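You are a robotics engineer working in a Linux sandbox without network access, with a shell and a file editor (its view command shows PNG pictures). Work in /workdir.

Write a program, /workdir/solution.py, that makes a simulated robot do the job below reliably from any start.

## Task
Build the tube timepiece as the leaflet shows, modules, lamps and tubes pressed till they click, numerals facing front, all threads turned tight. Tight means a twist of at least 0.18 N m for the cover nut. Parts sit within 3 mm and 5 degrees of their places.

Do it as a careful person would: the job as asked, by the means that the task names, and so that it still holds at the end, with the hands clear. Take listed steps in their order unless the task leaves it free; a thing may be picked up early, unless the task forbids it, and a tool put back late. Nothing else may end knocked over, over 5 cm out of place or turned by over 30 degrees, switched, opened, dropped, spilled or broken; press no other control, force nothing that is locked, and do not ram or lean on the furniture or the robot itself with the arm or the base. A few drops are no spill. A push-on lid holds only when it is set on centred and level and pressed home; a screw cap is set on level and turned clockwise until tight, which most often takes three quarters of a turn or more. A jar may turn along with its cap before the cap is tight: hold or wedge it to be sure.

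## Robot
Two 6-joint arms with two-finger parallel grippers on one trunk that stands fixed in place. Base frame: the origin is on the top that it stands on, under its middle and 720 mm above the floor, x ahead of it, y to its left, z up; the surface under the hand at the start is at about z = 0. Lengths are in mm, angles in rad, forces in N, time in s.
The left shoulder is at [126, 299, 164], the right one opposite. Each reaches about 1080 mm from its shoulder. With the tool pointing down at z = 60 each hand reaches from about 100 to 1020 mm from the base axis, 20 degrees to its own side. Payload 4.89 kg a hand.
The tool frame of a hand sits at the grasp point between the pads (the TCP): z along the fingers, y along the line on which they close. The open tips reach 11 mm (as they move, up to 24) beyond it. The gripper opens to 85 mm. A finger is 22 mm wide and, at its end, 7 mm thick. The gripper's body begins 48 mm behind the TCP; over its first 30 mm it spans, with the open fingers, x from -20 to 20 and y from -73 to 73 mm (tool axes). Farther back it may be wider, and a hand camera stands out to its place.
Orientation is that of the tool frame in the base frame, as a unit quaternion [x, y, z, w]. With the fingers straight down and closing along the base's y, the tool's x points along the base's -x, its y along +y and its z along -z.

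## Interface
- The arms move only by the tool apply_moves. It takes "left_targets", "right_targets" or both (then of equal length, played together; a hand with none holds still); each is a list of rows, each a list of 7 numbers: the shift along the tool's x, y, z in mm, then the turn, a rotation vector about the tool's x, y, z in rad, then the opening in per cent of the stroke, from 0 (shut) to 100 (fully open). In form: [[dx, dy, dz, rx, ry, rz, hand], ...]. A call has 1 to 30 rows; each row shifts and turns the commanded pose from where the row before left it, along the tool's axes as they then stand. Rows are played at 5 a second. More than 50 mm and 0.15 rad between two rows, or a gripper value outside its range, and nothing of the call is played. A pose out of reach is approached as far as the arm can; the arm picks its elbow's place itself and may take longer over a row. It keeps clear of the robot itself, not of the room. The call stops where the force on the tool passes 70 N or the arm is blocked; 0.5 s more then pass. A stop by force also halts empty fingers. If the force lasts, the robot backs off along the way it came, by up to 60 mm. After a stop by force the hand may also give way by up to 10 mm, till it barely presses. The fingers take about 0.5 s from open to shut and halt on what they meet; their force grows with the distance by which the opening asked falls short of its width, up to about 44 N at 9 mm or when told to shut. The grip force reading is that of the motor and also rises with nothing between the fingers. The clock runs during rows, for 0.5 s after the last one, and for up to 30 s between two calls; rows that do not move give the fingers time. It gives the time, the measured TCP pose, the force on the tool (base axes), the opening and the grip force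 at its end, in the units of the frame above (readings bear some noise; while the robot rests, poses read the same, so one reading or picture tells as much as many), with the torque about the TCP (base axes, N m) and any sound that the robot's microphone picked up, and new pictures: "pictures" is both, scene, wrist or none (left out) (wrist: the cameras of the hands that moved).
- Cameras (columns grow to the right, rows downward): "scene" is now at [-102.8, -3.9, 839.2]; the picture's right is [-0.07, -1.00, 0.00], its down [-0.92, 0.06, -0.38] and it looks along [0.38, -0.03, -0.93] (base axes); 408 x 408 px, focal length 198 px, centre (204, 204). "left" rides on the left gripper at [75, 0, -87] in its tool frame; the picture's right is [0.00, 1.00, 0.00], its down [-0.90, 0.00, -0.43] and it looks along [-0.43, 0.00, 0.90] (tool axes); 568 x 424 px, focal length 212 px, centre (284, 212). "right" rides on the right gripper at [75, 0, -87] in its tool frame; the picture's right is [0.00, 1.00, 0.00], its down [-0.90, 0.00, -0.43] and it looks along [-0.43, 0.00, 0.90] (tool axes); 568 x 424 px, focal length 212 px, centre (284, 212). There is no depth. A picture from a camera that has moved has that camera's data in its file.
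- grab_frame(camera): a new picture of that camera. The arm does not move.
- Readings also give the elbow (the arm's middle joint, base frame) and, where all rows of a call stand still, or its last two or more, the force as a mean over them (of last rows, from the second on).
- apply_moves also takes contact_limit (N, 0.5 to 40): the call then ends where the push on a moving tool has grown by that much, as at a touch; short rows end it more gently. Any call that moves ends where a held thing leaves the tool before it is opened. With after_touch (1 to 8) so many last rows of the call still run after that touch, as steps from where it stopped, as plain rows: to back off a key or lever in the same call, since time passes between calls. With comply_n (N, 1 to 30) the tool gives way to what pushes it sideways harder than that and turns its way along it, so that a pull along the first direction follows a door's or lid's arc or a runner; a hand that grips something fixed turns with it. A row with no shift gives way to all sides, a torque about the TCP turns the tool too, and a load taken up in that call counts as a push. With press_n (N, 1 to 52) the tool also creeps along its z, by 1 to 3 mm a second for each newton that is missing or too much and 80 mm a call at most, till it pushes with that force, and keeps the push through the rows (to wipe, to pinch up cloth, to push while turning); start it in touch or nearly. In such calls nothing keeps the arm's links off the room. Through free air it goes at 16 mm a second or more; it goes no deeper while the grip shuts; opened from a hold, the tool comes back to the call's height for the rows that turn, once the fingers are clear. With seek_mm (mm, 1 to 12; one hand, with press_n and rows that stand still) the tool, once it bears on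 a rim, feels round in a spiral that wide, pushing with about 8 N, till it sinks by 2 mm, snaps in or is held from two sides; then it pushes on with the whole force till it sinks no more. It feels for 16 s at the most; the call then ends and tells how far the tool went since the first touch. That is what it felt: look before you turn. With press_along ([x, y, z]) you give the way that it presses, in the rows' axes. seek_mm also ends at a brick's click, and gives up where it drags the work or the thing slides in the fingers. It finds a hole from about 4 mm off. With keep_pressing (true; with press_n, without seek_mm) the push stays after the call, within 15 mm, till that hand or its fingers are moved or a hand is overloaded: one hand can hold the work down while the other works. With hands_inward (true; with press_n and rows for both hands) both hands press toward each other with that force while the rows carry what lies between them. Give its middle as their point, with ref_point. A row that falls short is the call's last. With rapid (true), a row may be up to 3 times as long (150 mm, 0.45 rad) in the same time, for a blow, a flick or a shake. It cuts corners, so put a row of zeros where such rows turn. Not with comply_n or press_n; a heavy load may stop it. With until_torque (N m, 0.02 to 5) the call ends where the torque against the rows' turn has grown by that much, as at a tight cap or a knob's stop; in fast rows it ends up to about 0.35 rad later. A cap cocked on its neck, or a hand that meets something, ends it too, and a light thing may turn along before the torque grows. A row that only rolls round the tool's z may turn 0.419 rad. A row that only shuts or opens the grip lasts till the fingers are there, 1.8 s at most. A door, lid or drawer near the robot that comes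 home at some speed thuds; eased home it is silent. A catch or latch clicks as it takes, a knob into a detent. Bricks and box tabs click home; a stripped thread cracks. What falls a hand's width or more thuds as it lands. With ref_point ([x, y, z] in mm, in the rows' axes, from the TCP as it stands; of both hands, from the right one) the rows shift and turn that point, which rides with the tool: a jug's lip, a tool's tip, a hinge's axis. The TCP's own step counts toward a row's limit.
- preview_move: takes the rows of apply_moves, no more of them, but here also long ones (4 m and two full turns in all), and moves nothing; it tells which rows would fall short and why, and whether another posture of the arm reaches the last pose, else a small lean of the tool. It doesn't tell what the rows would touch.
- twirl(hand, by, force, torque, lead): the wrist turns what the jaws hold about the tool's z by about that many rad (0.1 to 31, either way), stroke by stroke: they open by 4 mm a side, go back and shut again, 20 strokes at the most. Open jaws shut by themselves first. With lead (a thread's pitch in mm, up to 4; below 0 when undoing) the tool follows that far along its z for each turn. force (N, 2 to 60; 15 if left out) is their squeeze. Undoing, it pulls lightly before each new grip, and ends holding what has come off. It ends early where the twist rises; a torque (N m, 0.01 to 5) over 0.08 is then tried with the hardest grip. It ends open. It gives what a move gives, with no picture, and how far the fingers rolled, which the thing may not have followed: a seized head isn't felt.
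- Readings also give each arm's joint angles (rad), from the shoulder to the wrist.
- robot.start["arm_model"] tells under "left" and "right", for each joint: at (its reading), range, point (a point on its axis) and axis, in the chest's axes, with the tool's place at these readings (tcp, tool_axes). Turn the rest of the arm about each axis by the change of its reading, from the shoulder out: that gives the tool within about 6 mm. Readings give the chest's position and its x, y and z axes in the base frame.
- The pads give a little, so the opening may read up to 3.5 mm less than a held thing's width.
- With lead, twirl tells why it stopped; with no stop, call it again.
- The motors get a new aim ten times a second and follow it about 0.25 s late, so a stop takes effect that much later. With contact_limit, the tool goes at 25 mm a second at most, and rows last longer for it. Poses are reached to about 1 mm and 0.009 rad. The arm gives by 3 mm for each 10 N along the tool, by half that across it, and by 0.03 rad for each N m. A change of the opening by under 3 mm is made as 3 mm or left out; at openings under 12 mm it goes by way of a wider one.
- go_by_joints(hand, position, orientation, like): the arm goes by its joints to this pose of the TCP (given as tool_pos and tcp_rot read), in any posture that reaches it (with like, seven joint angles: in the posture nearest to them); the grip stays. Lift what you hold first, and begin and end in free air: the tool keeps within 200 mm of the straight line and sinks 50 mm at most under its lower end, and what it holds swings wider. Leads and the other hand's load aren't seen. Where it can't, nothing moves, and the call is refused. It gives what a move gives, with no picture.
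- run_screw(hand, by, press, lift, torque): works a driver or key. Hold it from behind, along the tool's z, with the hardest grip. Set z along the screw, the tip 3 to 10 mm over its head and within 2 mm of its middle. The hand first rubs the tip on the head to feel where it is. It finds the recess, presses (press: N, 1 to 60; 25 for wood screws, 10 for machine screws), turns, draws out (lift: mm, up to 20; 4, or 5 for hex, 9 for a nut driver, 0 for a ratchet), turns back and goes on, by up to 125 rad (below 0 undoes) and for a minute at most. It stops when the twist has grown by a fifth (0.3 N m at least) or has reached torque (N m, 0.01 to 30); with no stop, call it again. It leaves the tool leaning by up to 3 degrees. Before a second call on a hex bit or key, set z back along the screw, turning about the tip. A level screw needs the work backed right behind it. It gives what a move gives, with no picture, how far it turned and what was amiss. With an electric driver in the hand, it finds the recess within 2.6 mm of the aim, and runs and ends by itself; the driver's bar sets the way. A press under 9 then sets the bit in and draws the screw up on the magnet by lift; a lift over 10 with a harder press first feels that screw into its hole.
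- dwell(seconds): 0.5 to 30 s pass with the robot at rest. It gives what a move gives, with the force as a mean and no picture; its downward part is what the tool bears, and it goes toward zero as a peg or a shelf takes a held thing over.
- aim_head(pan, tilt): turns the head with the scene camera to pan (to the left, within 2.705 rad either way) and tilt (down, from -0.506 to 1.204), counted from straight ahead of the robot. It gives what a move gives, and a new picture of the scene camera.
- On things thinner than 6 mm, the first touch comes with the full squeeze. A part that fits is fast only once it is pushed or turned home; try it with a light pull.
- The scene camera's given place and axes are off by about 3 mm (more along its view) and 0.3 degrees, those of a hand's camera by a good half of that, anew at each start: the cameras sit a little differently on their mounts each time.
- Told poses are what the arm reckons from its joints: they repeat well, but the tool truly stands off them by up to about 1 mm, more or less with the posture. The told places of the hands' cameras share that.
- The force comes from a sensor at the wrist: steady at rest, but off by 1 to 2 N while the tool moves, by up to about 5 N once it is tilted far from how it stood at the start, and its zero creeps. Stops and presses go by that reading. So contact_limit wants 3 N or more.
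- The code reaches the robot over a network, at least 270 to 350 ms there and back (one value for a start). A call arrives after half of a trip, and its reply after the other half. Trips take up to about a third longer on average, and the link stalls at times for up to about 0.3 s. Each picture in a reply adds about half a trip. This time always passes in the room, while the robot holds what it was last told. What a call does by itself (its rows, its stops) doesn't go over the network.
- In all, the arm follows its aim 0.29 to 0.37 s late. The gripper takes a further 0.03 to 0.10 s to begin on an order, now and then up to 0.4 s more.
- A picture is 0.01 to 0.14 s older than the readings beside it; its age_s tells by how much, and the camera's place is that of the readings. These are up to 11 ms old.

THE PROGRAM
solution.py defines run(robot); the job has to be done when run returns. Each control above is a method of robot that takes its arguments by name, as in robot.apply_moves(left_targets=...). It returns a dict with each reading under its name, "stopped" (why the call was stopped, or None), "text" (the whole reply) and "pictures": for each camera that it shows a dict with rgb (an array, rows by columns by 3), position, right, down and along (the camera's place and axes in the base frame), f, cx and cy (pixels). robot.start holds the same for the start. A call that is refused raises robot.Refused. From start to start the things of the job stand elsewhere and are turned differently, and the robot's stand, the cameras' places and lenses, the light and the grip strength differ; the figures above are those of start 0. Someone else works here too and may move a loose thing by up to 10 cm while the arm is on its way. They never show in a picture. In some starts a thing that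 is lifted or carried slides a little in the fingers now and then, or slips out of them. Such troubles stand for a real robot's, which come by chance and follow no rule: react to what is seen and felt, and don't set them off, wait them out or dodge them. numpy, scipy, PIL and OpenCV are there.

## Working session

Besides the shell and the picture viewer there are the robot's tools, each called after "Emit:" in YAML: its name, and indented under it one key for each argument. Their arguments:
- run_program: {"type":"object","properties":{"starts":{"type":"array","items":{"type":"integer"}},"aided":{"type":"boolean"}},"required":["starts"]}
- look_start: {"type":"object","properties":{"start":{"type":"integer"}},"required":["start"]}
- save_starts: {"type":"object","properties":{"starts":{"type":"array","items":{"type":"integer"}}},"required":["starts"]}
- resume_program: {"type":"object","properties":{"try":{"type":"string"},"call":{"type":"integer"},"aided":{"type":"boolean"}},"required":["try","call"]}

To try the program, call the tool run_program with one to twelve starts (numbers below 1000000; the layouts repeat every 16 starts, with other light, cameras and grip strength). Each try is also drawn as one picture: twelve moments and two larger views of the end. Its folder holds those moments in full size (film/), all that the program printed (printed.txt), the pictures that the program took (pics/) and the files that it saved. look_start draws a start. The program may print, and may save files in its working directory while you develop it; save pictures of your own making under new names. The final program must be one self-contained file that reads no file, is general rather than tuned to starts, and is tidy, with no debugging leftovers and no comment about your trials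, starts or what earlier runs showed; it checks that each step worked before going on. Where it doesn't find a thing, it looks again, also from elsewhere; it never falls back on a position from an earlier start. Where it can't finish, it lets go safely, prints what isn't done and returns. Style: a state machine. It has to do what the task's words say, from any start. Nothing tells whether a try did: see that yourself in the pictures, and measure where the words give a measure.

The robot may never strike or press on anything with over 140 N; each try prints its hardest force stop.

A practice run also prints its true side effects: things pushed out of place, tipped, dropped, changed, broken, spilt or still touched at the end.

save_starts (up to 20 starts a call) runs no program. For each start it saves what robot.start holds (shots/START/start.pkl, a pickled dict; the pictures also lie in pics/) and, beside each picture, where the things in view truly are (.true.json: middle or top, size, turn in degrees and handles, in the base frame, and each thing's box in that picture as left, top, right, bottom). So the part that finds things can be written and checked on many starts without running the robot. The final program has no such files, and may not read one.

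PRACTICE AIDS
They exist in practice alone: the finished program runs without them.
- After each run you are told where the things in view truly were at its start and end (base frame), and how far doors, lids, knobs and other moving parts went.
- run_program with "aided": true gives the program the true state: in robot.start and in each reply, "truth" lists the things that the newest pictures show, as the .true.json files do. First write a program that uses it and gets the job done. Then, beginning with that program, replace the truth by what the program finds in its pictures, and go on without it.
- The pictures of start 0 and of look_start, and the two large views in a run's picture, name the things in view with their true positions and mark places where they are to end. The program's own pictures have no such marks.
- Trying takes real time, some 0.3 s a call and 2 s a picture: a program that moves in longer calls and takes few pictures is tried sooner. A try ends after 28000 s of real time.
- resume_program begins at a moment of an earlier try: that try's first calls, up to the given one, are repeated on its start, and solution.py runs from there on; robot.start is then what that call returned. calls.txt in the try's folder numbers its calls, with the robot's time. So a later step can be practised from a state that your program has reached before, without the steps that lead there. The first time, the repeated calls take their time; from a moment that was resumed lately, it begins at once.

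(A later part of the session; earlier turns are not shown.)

View /workdir/view/a.png

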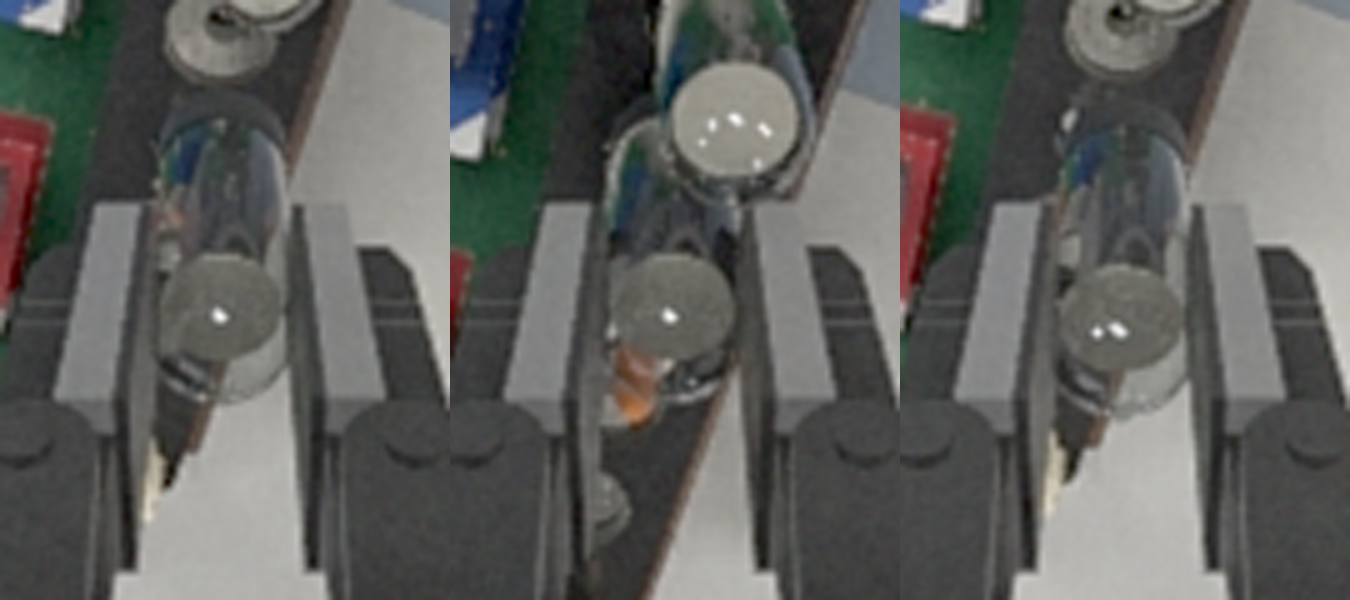

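```bash
cd /workdir && wc -l src/*.py && cat mk.sh && cat src/k_build.py | head -420
```

```text
    77 src/a_head.py
    85 src/b_arm.py
   221 src/c_space.py
   159 src/d_body.py
   274 src/e_see.py
   181 src/f_kit.py
   262 src/g_find.py
   205 src/h_grasp.py
   137 src/i_chart.py
   188 src/j_cell.py
   720 src/k_build.py
  2509 total
#!/bin/sh
# usage: mk.sh [experiment.py]  -> solution.py from the library parts and an experiment; alone, without the #D lines
cd /workdir
if [ $# = 0 ]; then cat src/[a-z]_*.py | grep -v '#D$' > solution.py; else cat src/[a-z]_*.py "$@" > solution.py; fi
python3 -c "import ast;ast.parse(open('solution.py').read())"


# ---------------------------------------------------------------- the state machine

PECKS = [np.zeros(3)] * 2 + [reach * carry(turn(Z, angle), X) for reach, step in ((0.9, 60), (1.8, 45))
                             for angle in range(0, 360, step)]
TIGHT, PATIENCE, OVER_WALL, CRAMPED, DRAG = 0.28, 330, 335, 65, 36


def aim_for(held, place, level=False):
    """The pose on the arm's grid that brings a held part to a place. A slight lean makes up for the grid."""
    tool = place @ inverse(held)
    if level:
        turned = turn(Z, yaw_of(tool @ DOWN)) @ DOWN
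        return on_grid(shifted(turned, place[:3, 3] - carry(turned, held[:3, 3])))
    point, lever = np.round(tool[:3, 3]), place[:3, 3] - tool[:3, 3]
    lean = np.cross(lever, (tool[:3, 3] - point) * (1, 1, 0)) / (lever @ lever)
    return pose(point, Rotation.from_rotvec(lean).as_matrix() @ tool[:3, :3])


class Builder:
    """Each state is a method that does one step and returns the next state.

    The part in work is the thing. It goes to a seat on the plinth or, where no hold brings it there, to a
    spare place in its holder or on the mat to be taken anew. It is engaged once it is in its socket.
    Each step, and each setback all the more, wears the patience down; each part that is seated restores it.
    """

    def __init__(self, robot):
        self.cell = Cell(robot)
        self.open = list(range(len(SEATS)))
        self.thing = self.grasp = self.host = self.taken = self.hint = None
        self.patience, self.pecks, self.setbacks, self.engaged, self.failed = PATIENCE, 0, 0, False, []

    @property
    def arm(self):
        return self.cell.arm

    @property
    def chart(self):
        return self.cell.chart

    @property
    def kind(self):
        return SEATS[self.open[0]][0]

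    @property
    def seat(self):
        """The number of the seat to which the part is going, or None if it goes to a spare place."""
        if self.host is not self.chart.plinth:
            return None
        return min(self.open, key=lambda seat: distance(SEATS[seat][1], self.grasp.seat))

    @property
    def place(self):
        """Where the part in hand is to go."""
        return self.host.frame @ self.grasp.seat if self.host else self.grasp.seat

    @property
    def height(self):
        """How far the part in hand is above its place."""
        return (self.arm.measured @ self.chart.held - self.place)[2, 3]

    def run(self):
        state = self.prepare
        while state and self.patience > 0:
            self.patience -= 1
            state = self.attempt(state, self.recover)
        for state in (self.carry_away, self.put_down, self.stand_up):
            self.attempt(state)
        if self.open:
            print('Not done:', ', '.join(SEATS[seat][0].name for seat in self.open))

    def attempt(self, state, otherwise=None):
        try:
            return state()
        except (Trouble, ValueError, self.cell.robot.Refused) as trouble:
            print(f'{state.__name__}: {trouble}')
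            self.patience -= 20
            return otherwise

    # Finding the kit

    def prepare(self):
        """Stands both arms up, and finds the bench and the plinth with the scene camera."""
        cell = self.cell
        bench = find_mat([cell.overview(0.0)]) or find_mat([cell.overview(pan) for pan in (-0.6, 0.6)])
        if bench is None:
            raise Trouble('the mat does not show')
        cell.chart = Chart(bench)
        for hand in HANDS:
            cell.withdraw(hand, OVER_WALL + 80 * min(self.setbacks, 3))
            cell.park(hand)
        view = cell.overview(0.0)
        cell.chart.bench = bench = find_mat([view]) or bench
        view.balance(bench, [])
        cell.chart.things.append(find_slab([Search(view, bench, [])], PLINTH, bench))
        return self.survey

    def survey(self):
        """Calibrates both hand cameras on the plinth and charts the bench."""
        bench, shots = self.chart.bench, []
        for hand in ('left', 'right'):
            shots += self.cell.calibrate(hand)
            for y in bench.left - 110 - 260 * np.arange(4):
                if (y > 0) == (hand == 'left'):
                    shots.append(self.cell.look_at((bench.far - 170, y, 0), WIDE, 10, hands=[hand]))
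        views = [self.cell.view(shot) for shot in shots if shot]
        self.chart.revise(views)
        self.chart.things += self.chart.find_module_holder(views)
        self.chart.floor = 0
        return self.plan_drag

    def plan_drag(self):
        """Chooses a better place close by, if the plinth stands too near to the robot for the hands to work on it."""
        plinth = self.thing = self.chart.plinth
        planners, robot = self.planners(), Clutter(robot_solids(dict.fromkeys(HANDS, PARKED)))
        present = reach_cost(planners, plinth.frame)
        print('      reach %.0f'%present)  #D
        if present < CRAMPED:
            return self.choose
        frames = [shifted(spun(plinth.frame, angle), carry(turn(Z, way), DRAG * X))
                  for angle in (0, 12, -12) for way in range(0, 360, 30)]
        places = [(reach_cost(planners, frame) + angle_between(frame, plinth.frame) / 3, frame)
                  for frame in frames if robot.distances(carry(frame, PLINTH.points)).min() > 15]
        places = self.roomy([(cost, frame) for cost, frame in places if cost < present])
        return self.drag if self.choose_grasp(None, places) else self.choose

    def drag(self):
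        """Takes the plinth by its middle socket and draws it over the bench."""
        cell, plinth, grasp, arm = self.cell, self.thing, self.grasp, self.cell.arms[self.grasp.hand]
        tool, final = plinth.frame @ inverse(grasp.held), self.place @ inverse(grasp.held)
        arm.opening = grasp.opening
        cell.go(arm.hand, backed(tool, HOVER), tool, final)
        arm.line(on_grid(backed(tool, 24)))
        if arm.feel(on_grid(tool), 6, 4) or abs(arm.grip(0) - grasp.pinch.width) > 2.5:
            raise Trouble('the fingers did not close on the plinth')
        arm.feel(on_grid(final), 15)
        print('      dragged',arm.force,(arm.measured-final)[:3,3],arm.gap)  #D
        plinth.frame = arm.measured @ grasp.held
        self.let_go()
        cell.measure_afresh(plinth)
        if distance(plinth.frame, self.place) > DRAG / 2:
            raise Trouble('the plinth did not come along')
        return self.choose

    def choose(self):
        """Picks the next part in the leaflet's order."""
        if not self.open:
            return None
        loose = self.chart.loose(self.kind)
        if not loose:
            return self.search
        self.thing = min(loose, key=lambda thing: (thing.bottom < 20, thing.middle[0]))
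        return self.locate

    def search(self):
        """Looks for a missing part: round where it was last seen, then all over the bench."""
        chart, bench, known, eyes = self.chart, self.chart.bench, self.chart.loose(self.kind), []
        hint = chart.plinth.middle if self.hint is None else self.hint
        spots = lattice((130, bench.far - 110), bench.left - 50 - 180 * np.arange(6), [0])
        for spot in [hint * (1, 1, 0)] * 2 + sorted(spots, key=lambda spot: np.linalg.norm(spot - hint)):
            shot = self.cell.look_at(spot, 240, 20, eyes)
            if shot:
                eyes.append(shot.picture['position'])
                view = self.cell.view(shot)
                chart.revise([view])
                if self.kind is TUBE and len(chart.all_of(TUBE)) < KIT[TUBE]:
                    chart.things += chart.find([view], TUBE, spot)[:1]
                if any(thing not in known for thing in chart.loose(self.kind)):
                    return self.choose
        self.patience -= 70
        raise Trouble(f'no {self.kind.name} is to be seen')

    def locate(self):
        """Measures from two sides how the chosen part lies."""
        chart, thing, views = self.chart, self.thing, []
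        self.hint = thing.middle
        if thing.kind is TUBE and lean_of(thing.frame) < 5:
            return self.read_tube if thing.bottom < 20 else self.plan
        for _ in range(2):
            shot = self.cell.look_at(thing.middle, NEAR, 28, [view.eye for view in views])
            views += [self.cell.view(shot)] if shot else []
        if not views:
            raise Trouble(f'no view of the {thing.kind.name}')
        chart.things.remove(thing)
        found = chart.find(views, thing.kind, thing.middle, 40)
        again = chart.judge(views, thing, free=lean_of(thing.frame) > 5)
        print('      again %.2f'%again.merit)  #D
        if not found and again.merit > 0.65:
            found = [again]
        if found:
            self.thing = min(found, key=lambda other: np.linalg.norm(other.middle - thing.middle))
            if thing.kind in MODULES:
                free = chart.judge(views, self.thing, free=True)
                print('      level %.2f free %.2f lean %.0f'%(self.thing.merit,free.merit,lean_of(free.frame)))  #D
                if free.merit > self.thing.merit + 0.05 or lean_of(self.thing.frame) > 5:
                    self.thing = free
            chart.note(self.thing)
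        elif again.merit > FAINT:
            self.failed.append(thing.frame)
            if self.stubborn:
                chart.note(thing)
                return self.plan_rough
        chart.revise(views)
        return self.plan if self.thing in chart.things else self.choose

    def read_tube(self):
        """Measures where the chosen tube stands and which way its numeral faces."""
        chart, tube = self.chart, self.thing
        tube.frame = upright(*tube.frame[:2, 3], SUNK, yaw_of(tube.frame))
        for side in yaw_of(tube.frame) - 90 + np.array([0, 50, -50, 110, -110, 180]):
            shot = self.cell.look_at(carry(tube.frame, 11 * Z), NEAR, 42, side=side)
            if shot:
                view = self.cell.view(shot)
                chart.revise([view])
                if tube not in chart.things:
                    return self.choose
                tube.frame = chart.judge([view], tube).frame
                frame = read_mark(view, tube.frame, solids_of(chart.apart_from(tube), glass=True))
                if frame is not None:
                    tube.frame = frame
                    return self.plan
        return self.plan_turn

    # Taking a part

    def open_seats(self):
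        """The plinth, and the poses in which the chosen part may sit on it, each with a cost."""
        kind, plinth = self.thing.kind, self.chart.plinth
        step = 360 if kind is TUBE else kind.period or 15
        return plinth, [(0, frame) for seat in self.open if SEATS[seat][0] is kind
                        for frame in turned(plinth.frame @ SEATS[seat][1], step)]

    def spare_places(self):
        """Where else the chosen part can stand, and on what: in its holder if it has pins, else on the mat.

        It may be let go from a little higher. One that lies on its back may be turned only so far that it topples.
        The cover may also go back on its rest.
        """
        thing, kind, holders = self.thing, self.thing.kind, self.chart.all_of(TUBE_HOLDER)
        if holders and kind in (LAMP, TUBE):
            return holders[0], [(12 * drop, frame) for drop in (0, 2.5) for slot in self.chart.free_slots(kind, thing)
                                for frame in turned(shifted(slot, drop * Z), 15)]
        spots, lean = turned(pose(self.free_spot()), 30), lean_of(thing.frame)
        tips = [tip for tip, least in ((35, 90), (65, 120), (113, 168)) if lean > least and kind is not COVER]
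        places = [(30 + 2 * abs(tip) + 6 * drop, shifted(spot @ kind.lying(tip), drop * Z))
                  for tip in (0, *tips, *np.negative(tips)) for drop in (0, 4, 7.5) for spot in spots]
        rests = [shifted(rest.frame, REST_TOP * Z) for rest in self.chart.all_of(COVER_REST) if kind is COVER]
        return None, [(0, frame) for rest in rests for frame in turned(rest, 180)] + self.roomy(places)

    def roomy(self, places):
        """Those places at which the chosen part keeps clear of other things, the dearer the less it does."""
        clutter = Clutter(solids_of(self.chart.apart_from(self.thing), glass=True))
        bodies = [carry(frame, self.thing.kind.points) for _, frame in places]
        rooms = [min(clutter.distances(body).min(), self.chart.bench.clearance(body)) for body in bodies]
        return [(cost + 3 * max(25 - room, 0), frame) for (cost, frame), room in zip(places, rooms) if room > 3]

    def better_lies(self):
        """Poses on a free spot in which the chosen part lies as it does now, best such that it can be stood up."""
        thing, (_, places) = self.thing, self.spare_places()
        lie = shifted(thing.frame, 2 * Z - np.append(thing.middle[:2], thing.bottom))
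        frames = [spot @ lie for spot in turned(pose(self.free_spot()), 45)]
        planners = self.planners()
        grasps = [best_grasp(planners, Thing(thing.kind, frame), places, None, self.arm.hand) for frame in frames]
        return None, self.roomy([(grasp.cost if grasp else 300, frame) for grasp, frame in zip(grasps, frames)])

    def slides(self):
        """Poses to which the cover can be slid without reaching into anything, the roomier the cheaper."""
        thing, clutter = self.thing, Clutter(solids_of(self.chart.apart_from(self.thing), glass=True))
        body, options = carry(thing.frame, COVER.points), []
        for step in lattice(range(-40, 41, 10), range(-40, 41, 10), [0]):
            rooms = np.array([clutter.distances(body + share * step) for share in (0, 1 / 3, 2 / 3, 1)])
            if step @ step > 400 and self.chart.bench.clearance(body + step) > 5:
                cramp = np.maximum(30 - rooms[-1], 0).mean() + 3 * (min(rooms[0].min(), 1) - min(rooms.min(), 1))
                options.append((20 * cramp + np.linalg.norm(step) / 2, shifted(thing.frame, step)))
        return None, options

    @property
    def stubborn(self):
        """Whether two tries at the chosen part have failed where it lies, outside of its holder."""
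        thing = self.thing
        in_holder = thing.kind in SLOTS and lean_of(thing.frame) < 5 and abs(thing.frame[2, 3] - SUNK) < 1.5
        return not in_holder and sum(np.linalg.norm(miss[:2, 3] - thing.middle[:2]) < 40 for miss in self.failed) > 1

    def planners(self):
        return {hand: self.cell.planner(hand, self.thing) for hand in HANDS}

    def choose_grasp(self, host, seats, ways=holds):
        """Takes on the best way to bring the chosen part to one of the seats. Returns whether there is one."""
        grasp = best_grasp(self.planners(), self.thing, seats, self.plinth_if(host), self.arm.hand, self.failed, ways)
        if grasp:
            self.grasp = grasp
            self.head_for(host, grasp.seat)
        return bool(grasp)

    def plinth_if(self, host):
        return host.frame if host is self.chart.plinth else None

    def head_for(self, host, seat):
        self.host, self.grasp.seat = host, inverse(host.frame) @ seat if host else seat

    def plan(self):
        """Chooses the hand, the hold and the seat."""
        thing, (plinth, seats) = self.thing, self.open_seats()
        nearest = min(seats, key=lambda seat: distance(seat[1], thing.frame) + angle_between(seat[1], thing.frame) / 99)
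        self.engaged = bool(lean_of(thing.frame) < 10
                            and np.all(np.abs(nearest[1] - thing.frame)[:3, 3] < (2.2, 2.2, thing.kind.entry)))
        if self.stubborn and not self.engaged:
            return self.plan_rough
        unread = thing.kind is TUBE and lean_of(thing.frame) > 5
        if not unread and self.choose_grasp(plinth, [nearest] if self.engaged else seats):
            return self.fetch
        self.engaged = False
        return self.plan_detour

    def plan_detour(self):
        """Chooses how to set a part down elsewhere, when no hold brings it to its seat."""
        (plinth, seats), (host, places) = self.open_seats(), self.spare_places()
        onward = list(leading_on(self.planners(), self.thing.kind, places, seats, plinth.frame))
        if self.choose_grasp(host, onward) or self.choose_grasp(host, places) or self.choose_grasp(*self.better_lies()):
            return self.fetch
        return self.plan_rough

    def plan_rough(self):
        """Chooses how to catch a part that lies awkwardly and move it to a free spot, or how to slide the cover."""
        places, ways = (self.slides, touches) if self.thing.kind is COVER else (self.better_lies, rough_holds)
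        if not self.choose_grasp(*places(), ways):
            raise Trouble(f'no way to take the {self.thing.kind.name}')
        return self.fetch

    def plan_turn(self):
        """Chooses how to turn a tube round in its holder, so that its hidden mark comes to light."""
        holder, places = self.spare_places()
        places = [(cost, frame) for cost, frame in places if angle_between(frame, self.thing.frame) > 115]
        if not self.choose_grasp(holder, places):
            raise Trouble('no way to turn the tube round')
        return self.fetch

    def plan_anew(self):
        """Chooses another place for the part in hand. After two setbacks with this hold, it is a spare place."""
        planner, pinch = self.cell.planner(self.arm.hand), self.grasp.pinch
        for host, seats in [self.open_seats(), self.spare_places()][self.seat is None or self.setbacks > 1:]:
            _, seat = best_seat(planner, self.thing.kind, pinch, self.chart.held, seats, self.plinth_if(host))
            if seat is not None:
                self.head_for(host, seat)
                self.pecks = 0
                return self.bring
        raise Trouble(f'no place for the {self.thing.kind.name}')

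    def free_spot(self):
        """A free spot on the bench near the chosen part that both hands can reach."""
        thing, bench = self.thing, self.chart.bench
        spots = lattice(np.arange(160, bench.far - 70, 15), np.arange(bench.left - MAT_LENGTH, bench.left, 15), [0])
        room = Clutter(solids_of(self.chart.apart_from(thing))).distances(spots + 10 * Z)
        from_arms = np.hypot(spots[:, 0] - SHOULDER[0], np.abs(spots[:, 1]) + SHOULDER[1])
        ease = np.minimum(room, thing.kind.radius + 50) + np.minimum(from_arms, 300)
        ease -= np.maximum(np.abs(spots[:, 1]) - 280, 0)
        return spots[np.argmin(np.linalg.norm(spots - thing.middle, axis=1) - 20 * ease)]

    def fetch(self):
        """Goes over the part, makes sure that the robot accepts the whole way, and looks once more."""
        cell, thing, grasp = self.cell, self.thing, self.grasp
        tool, final = thing.frame @ inverse(grasp.held), self.place @ inverse(grasp.held)
        turns = [] if self.seat is None else working_turns(cell.planner(grasp.hand, thing), thing.kind, final,
                                                           grasp.pinch.release)
        cell.arms[grasp.hand].opening = grasp.opening
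        try:
            cell.go(grasp.hand, *[backed(tool, length, grasp.slanted) for length in (HOVER, HOVER / 2, 0)])
            cell.way(self.arm, [shifted(final, HOVER * Z), final, *[spun(final, angle) for angle in turns]],
                     carry(grasp.held, thing.kind.points), thing)
        except Blocked:
            self.patience -= 4
            return self.plan_rough if grasp.pinch.rough else self.plan_detour if self.seat is None else self.plan
        self.failed.append(tool)
        if not grasp.pinch.rough:
            seen = self.chart.judge([cell.view(cell.shoot())], thing)
            print('      hover',seen.merit,(seen.frame-thing.frame)[:3,3],angle_between(seen.frame,thing.frame))  #D
            if seen.merit < 0.4:
                self.chart.things.remove(thing)
                raise Trouble(f'the {thing.kind.name} is not as it was')
            thing.frame = seen.frame
        return self.take if grasp.pinch.width else self.slide

    def slide(self):
        """Presses lightly on the cover and draws it into the open."""
        arm, grasp = self.arm, self.grasp
        tool = self.thing.frame @ inverse(grasp.held)
        arm.line(on_grid(shifted(tool, 15 * Z)))
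        arm.feel(shifted(tool, -12 * Z))
        arm.push(straight(arm.aim, shifted(arm.aim, (self.place - self.thing.frame)[:3, 3]), 2.5), 5)
        print('      slid',(self.place - self.thing.frame)[:3, 3],arm.force,arm.measured[:3,3])  #D
        arm.ease()
        return self.release

    def take(self):
        """Closes the fingers on the part and lifts it, unless it sits in its socket already."""
        arm, thing, grasp = self.arm, self.thing, self.grasp
        tool = thing.frame @ inverse(grasp.held)
        arm.line(on_grid(backed(tool, 24, grasp.slanted)))
        arm.settle(arm.aim)
        unloaded = arm.force[2]
        if arm.feel(on_grid(tool), 6, 4):
            if not grasp.pinch.rough:
                raise Trouble(f'the fingers met something on their way to the {thing.kind.name}')
            arm.play([shifted(arm.measured, 3 * Z)])
        arm.grip(0)
        if grasp.pinch.rough:
            grasp.pinch.width = max(arm.gap, 5)
        if abs(arm.gap - grasp.pinch.width) > 2.5:
            raise Trouble(f'the fingers did not close on the {thing.kind.name}')
        self.chart.load, self.pecks, self.setbacks, arm.heard = thing, 0, 0, []
        self.chart.held = self.taken = pose(carry(inverse(arm.measured), tool[:3, 3]) * (1, 0, 1)) @ grasp.held
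        if self.engaged:
            return self.screw if thing.kind is NUT else self.press_home
        start = arm.aim
        loose, clear = (backed(start, rise, True) if grasp.slanted else shifted(start, rise * Z) for rise in (9, HOVER))
        stuck = arm.feel(loose, 12, 3)
        print('      weight %.1f'%(unloaded-arm.force[2]))  #D
        if stuck or unloaded - arm.force[2] > 3.5:
```

```bash
cd /workdir && sed -n 420,720p src/k_build.py
```

```text
        if stuck or unloaded - arm.force[2] > 3.5:
            arm.feel(start, 12)
            self.let_go()
            raise Trouble(f'the {thing.kind.name} does not come free')
        arm.line(clear)
        self.failed.pop()
        return self.bring

    # Setting it in

    def look_past_load(self, from_afar=False):
        """Measures the part in hand, and the plinth or holder that is to take it, in one picture."""
        chart, thing, view = self.chart, self.thing, self.cell.view(self.cell.shoot())
        tool = self.arm.measured
        pivot = pose(carry(tool @ self.taken, self.grasp.pinch.point), tool[:3, :3])
        thing.frame, share = find_held(view, thing.kind, tool @ self.taken, pivot, from_afar)
        overlap = Search(view, chart.bench, []).overlap(thing.kind, thing.frame)
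        print('      load %.2f %.2f'%(share,overlap),(inverse(tool)@thing.frame-self.taken)[:3,3],np.degrees(Rotation.from_matrix((inverse(tool)@thing.frame@inverse(self.taken))[:3,:3]).as_rotvec()).round(1),'gap',self.arm.gap)  #D
        if max(share, overlap) < 0.25:
            raise Trouble(f'the {thing.kind.name} does not show in the fingers')
        chart.held = inverse(tool) @ thing.frame
        self.taken = chart.held if from_afar else self.taken
        if from_afar or self.seat is not None:
            chart.measure(self.host, view)

    def over(self, height, offset=0.0):
        """The hand's pose that holds the part so high over its place."""
        level = self.thing.kind is NUT and self.seat is not None
        return aim_for(self.chart.held, shifted(self.place, height * Z + offset), level)

    def bring(self):
        """Carries the part over its place."""
        try:
            self.cell.go(self.arm.hand, self.over(HOVER), self.over(0))
        except Blocked:
            self.patience -= 4
            return self.plan_anew
        if not self.host:
            return self.set_down
        self.look_past_load(from_afar=True)
        if self.host.touched:
            return self.review
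        return self.align if distance(self.over(HOVER), self.arm.aim) < 6 else self.bring

    def set_down(self):
        """Lowers the part till it stands on the spare spot."""
        if not self.arm.feel(self.over(8), 5, 4):
            self.arm.feel(shifted(self.arm.aim, -16 * Z))
        return self.release

    def align(self):
        """Holds the part just over its socket, and corrects the hand until one picture shows the two in line.

        After a miss it aims a little to the side. A nut is first aimed beside its stud, to learn the stud's height.
        """
        arm, kind = self.arm, self.thing.kind
        offsets = [4 * arm.aim[:3, 1]] * (kind is NUT) + PECKS
        if self.pecks >= len(offsets):
            raise Trouble(f'the {kind.name} does not go in')
        offset, ends = offsets[self.pecks], np.outer((1, -1), X) * (kind.radius - 10) * (kind.period > 0)
        for attempt in range(4):
            tool = self.over(kind.entry + 5, offset)
            if attempt and np.allclose(tool, arm.aim, atol=0.004):
                break
            if arm.feel(tool, 6, 8):
                raise Trouble(f'the {kind.name} met something above its seat')
            arm.settle(tool)
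            self.look_past_load()
            miss = np.abs(carry(arm.measured @ self.chart.held, ends) - carry(self.place, ends) - offset)[:, :2].max()
            print('      miss %.2f'%miss,self.chart.plinth.frame[:3,3],'%.2f'%yaw_of(self.chart.plinth.frame))  #D
            if miss > 6 or self.host.touched:
                return self.bring
            if miss < 0.4 + 0.1 * attempt + 0.6 * (kind is COVER or kind is NUT and not self.pecks):
                break
        return self.set_in

    def set_in(self):
        """Lowers the part till it touches and tries whether it is in. The socket's rim tells its true height."""
        arm, chart, kind = self.arm, self.chart, self.thing.kind
        arm.heard, above, self.host.touched = [], arm.aim, True
        arm.feel(shifted(arm.aim, -(self.height + 1.5) * Z))
        touch, inside, in_earnest = self.height, kind.entry - 1.3 if kind is NUT else 3.5, self.pecks or kind is not NUT
        if in_earnest and touch > 3.5:
            arm.press(17 if kind in MODULES else 6)
            if kind in MODULES and 0.4 < touch - self.height < 1.2:
                arm.press(25)
        if kind is TUBE and self.seat is not None and self.height > inside:
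            self.find_keyway()
        height = self.height
        print('      peck',self.pecks,'touch %.1f height %.1f'%(touch,self.height),arm.force,arm.heard,(arm.measured@self.chart.held-self.place)[:2,3])  #D
        sunk = kind is not NUT and height < touch - (0.9 if kind in MODULES else 3)
        self.engaged = bool(in_earnest and (sunk or height < inside))
        if not self.engaged:
            arm.ease()
            self.engaged = arm.feel(above, 3.5) and kind in MODULES
        if self.engaged and self.seat is None:
            return self.release
        if self.engaged:
            return {NUT: self.screw, TUBE: self.face_front}.get(kind, self.press_home)
        if self.seat is not None:
            rise = np.clip(kind.entry - (touch if kind in MODULES else height), -2.5, 2.5) * above[2, :3]
            self.taken, chart.held = shifted(self.taken, rise), shifted(chart.held, rise)
        self.pecks += 1
        return self.align if self.pecks % 4 else self.bring

    def turn_under_push(self, degrees, step, **options):
        """Turns the hand counterclockwise while it pushes lightly. Returns whether the twist stopped it."""
        arm, count = self.arm, max(1, round(abs(degrees) / step))
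        return arm.push([spun(arm.aim, degrees * row / count) for row in range(1, count + 1)], 4, **options)

    def find_keyway(self):
        """Turns the tube to and fro till its key drops in."""
        for degrees in (SWEEP, -2 * SWEEP):
            self.turn_under_push(degrees, 3, until_torque=0.08)
            if self.height < 3.5:
                return

    def press_home(self):
        """Presses the part down; one that snaps in, ever harder till it clicks."""
        arm, kind = self.arm, self.thing.kind
        for force in (18, 25, 32, 39, 46) if kind in SNAPPING else (6, 6, 9, 12):
            if kind not in SNAPPING and self.height > 2:
                arm.feel(shifted(arm.aim, -(self.height + 1.5) * Z))
            arm.press(force)
            print('      press',force,'height %.1f'%self.height,arm.force,arm.heard)  #D
            if arm.clicked if kind in SNAPPING else self.height < 2:
                arm.ease()
                return self.release
        arm.ease()
        if kind in MODULES:
            return self.press_board
        raise Trouble(f'the {kind.name} does not go home')

    def press_board(self):
        """Loosens the hold on a module that sticks half way, and presses on its board with the fingertips."""
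        arm = self.arm
        arm.grip(self.grasp.pinch.width + 3)
        for force in (10, 20, 30, 40, 50):
            arm.press(force)
            print('      board',force,'height %.1f'%self.height,arm.force,arm.heard)  #D
            if arm.clicked:
                break
        arm.ease()
        if not arm.clicked:
            raise Trouble(f'the {self.thing.kind.name} does not click')
        return self.release

    def face_front(self):
        """Feels for both ends of the tube's play in its keyway and leaves it midway."""
        arm, ends = self.arm, []
        arm.ease()
        start = arm.aim
        for sign in (1, -1):
            arm.play(straight(arm.aim, spun(start, sign * 30), 5, 1.2), until_torque=0.06)
            ends.append(wrap(yaw_of(arm.measured @ inverse(start))))
        print('      ends',np.round(ends,1),arm.heard)  #D
        arm.follow(straight(arm.aim, spun(start, np.mean(ends) if 19 < ends[0] - ends[1] < 32 else 0), 5, 3))
        arm.settle(arm.aim)
        return self.press_home

    def screw(self):
        """Turns the nut down, stroke by stroke, till it is tight."""
        arm, chart = self.arm, self.chart
        chart.plinth.touched = True
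        start, depth, opening = on_grid(arm.aim), self.grasp.held[2, 3], self.grasp.pinch.release
        span = max(stroke(self.cell.planner(arm.hand), start, opening), 2 * STROKE)
        for _ in range(3300 // span + 2):
            if self.turn_under_push(-span, 15, until_torque=0.1):
                for _ in range(12):
                    print('      twist %.2f'%arm.twist,'height %.1f'%self.height)  #D
                    if arm.twist > TIGHT:
                        if self.height > 3.5:
                            raise Trouble('the nut jams before it is down')
                        return self.release
                    self.turn_under_push(-4, 2)
            print('      stroke',span,'height %.1f'%self.height,arm.force,arm.twist)  #D
            level = (arm.measured @ chart.held)[2, 3]
            arm.grip(opening)
            back = wrap(yaw_of(start @ inverse(arm.aim)) - 170) + 170
            arm.play([spun(arm.aim, back * share) for share in np.linspace(0, 1, int(back / 22) + 2)[1:]])
            arm.settle(pose((*start[:2, 3], round(level + depth)), start[:3, :3]))
            chart.held = shifted(chart.held, ((arm.measured @ chart.held)[2, 3] - level) * Z)
            if abs(arm.grip(0) - self.grasp.pinch.width) > 2.5:
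                raise Trouble('the nut came off its stud')
        raise Trouble('the nut does not get tight')

    def release(self):
        """Opens the fingers and draws them off the part."""
        thing = self.thing
        thing.frame, thing.seated = self.place, self.seat is not None
        self.let_go()
        if thing.seated:
            return self.check
        self.patience, self.failed = self.patience - 20, []
        return self.locate

    def let_go(self):
        arm = self.arm
        self.chart.load, self.engaged = None, False
        arm.grip(self.grasp.pinch.release)
        arm.line(on_grid(backed(arm.aim, HOVER)))
        arm.settle(arm.aim)

    def check(self):
        """Makes sure that the part has stayed on its seat: by its click if it has one, else by pictures."""
        thing = self.thing
        if not (self.arm.clicked if thing.kind in SNAPPING else self.shows_seated()):
            thing.seated = False
            raise Trouble(f'the {thing.kind.name} is not on its seat')
        self.open.remove(self.seat)
        self.patience, self.failed, self.cell.shunned = PATIENCE, [], []
        return self.choose

    def shows_seated(self):
        """Whether a look from the plinth's front or back shows the part just where it belongs."""
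        chart, thing, plinth = self.chart, self.thing, self.chart.plinth
        for side in (-90, 90):
            shot = self.cell.look_at((2 * thing.middle + plinth.middle) / 3, NEAR, 32, side=yaw_of(plinth.frame) + side)
            if shot:
                view = self.cell.view(shot)
                chart.measure(plinth, view, afresh=True)
                solids = solids_of(chart.apart_from(thing))
                _, share = fit([view], thing.kind, thing.frame, (0.7, 0.7, 0.3, 0, 0, 0.3), solids)
                print('      check %.2f'%share,'z %.1f'%(home_in([view], thing.kind, thing.frame, (.2, .2, 3, 0, 0, 0.2), solids)[0]-thing.frame)[2,3])  #D
                if share > (0.55 if thing.kind is COVER else SURE):
                    return True
        return False

    # Ending, well or not

    def recover(self):
        """Gets the hand clear and takes the work up again where it can."""
        arm, chart = self.arm, self.chart
        self.cell.shunned, self.setbacks = [], self.setbacks + 1
        if chart is None or chart.floor:
            return self.prepare
        if chart.load and arm.gap < self.grasp.pinch.width - 4:
            self.forget_load()
        if chart.load and self.engaged:
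            return self.back_out
        if not chart.load and arm.opening == 0:
            arm.grip(self.grasp.opening)
        if arm.aim[2, 3] < 130:
            arm.feel(on_grid(shifted(arm.aim, 45 * Z)), 10, 4)
        arm.settle(on_grid(arm.aim))
        return self.lay_aside if chart.load and self.setbacks > 3 else self.review

    def forget_load(self):
        """Takes the part off the chart, to be looked for round where the hand has lost it."""
        self.hint = (self.arm.measured @ self.chart.held)[:3, 3]
        self.chart.things.remove(self.thing)
        self.chart.load, self.engaged = None, False

    def review(self):
        """Looks at the plinth, or the holder that is being worked on, to learn whether it has been pushed."""
        chart = self.chart
        self.cell.measure_afresh(self.host if chart.load and self.host else chart.plinth)
        if chart.load:
            return self.plan_anew if self.setbacks > 1 and self.seat is not None else self.bring
        return self.choose if self.thing in chart.things else self.search

    def lay_aside(self):
        """Puts a part that sits badly in the fingers down on the mat, to find and take it anew."""
        self.carry_away()
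        self.hint = (self.arm.measured @ self.chart.held)[:3, 3]
        self.put_down()
        self.chart.things.remove(self.thing)
        return self.search

    def back_out(self):
        """Draws a part that would not go home out of its socket. If it sticks, it is left there and taken anew."""
        arm, thing = self.arm, self.thing
        arm.ease()
        start, height = arm.aim, np.clip(self.height, 0, thing.kind.entry - 1)
        if arm.opening == 0 and not arm.feel(shifted(start, (thing.kind.entry + 5 - self.height) * Z), 3.5):
            self.engaged, self.pecks = False, self.pecks + 1
            return self.align
        arm.feel(start)
        self.let_go()
        self.cell.measure_afresh(self.host)
        thing.frame = shifted(self.place, height * Z)
        return self.plan

    def carry_away(self):
        """Takes a part that is still in hand over a free spot."""
        arm, chart = self.arm, self.chart
        if chart and chart.load and not self.engaged:
            self.cell.go(arm.hand, shifted(arm.aim, self.free_spot() + HOVER * Z - (arm.aim @ chart.held)[:3, 3]))

    def put_down(self):
        if self.chart and self.chart.load:
            self.arm.feel(shifted(self.arm.aim, -self.arm.aim[2, 3] * Z), 4, 4)
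            self.let_go()

    def stand_up(self):
        if self.chart:
            self.cell.park(self.arm.hand)


def run(robot):
    Builder(robot).run()
```

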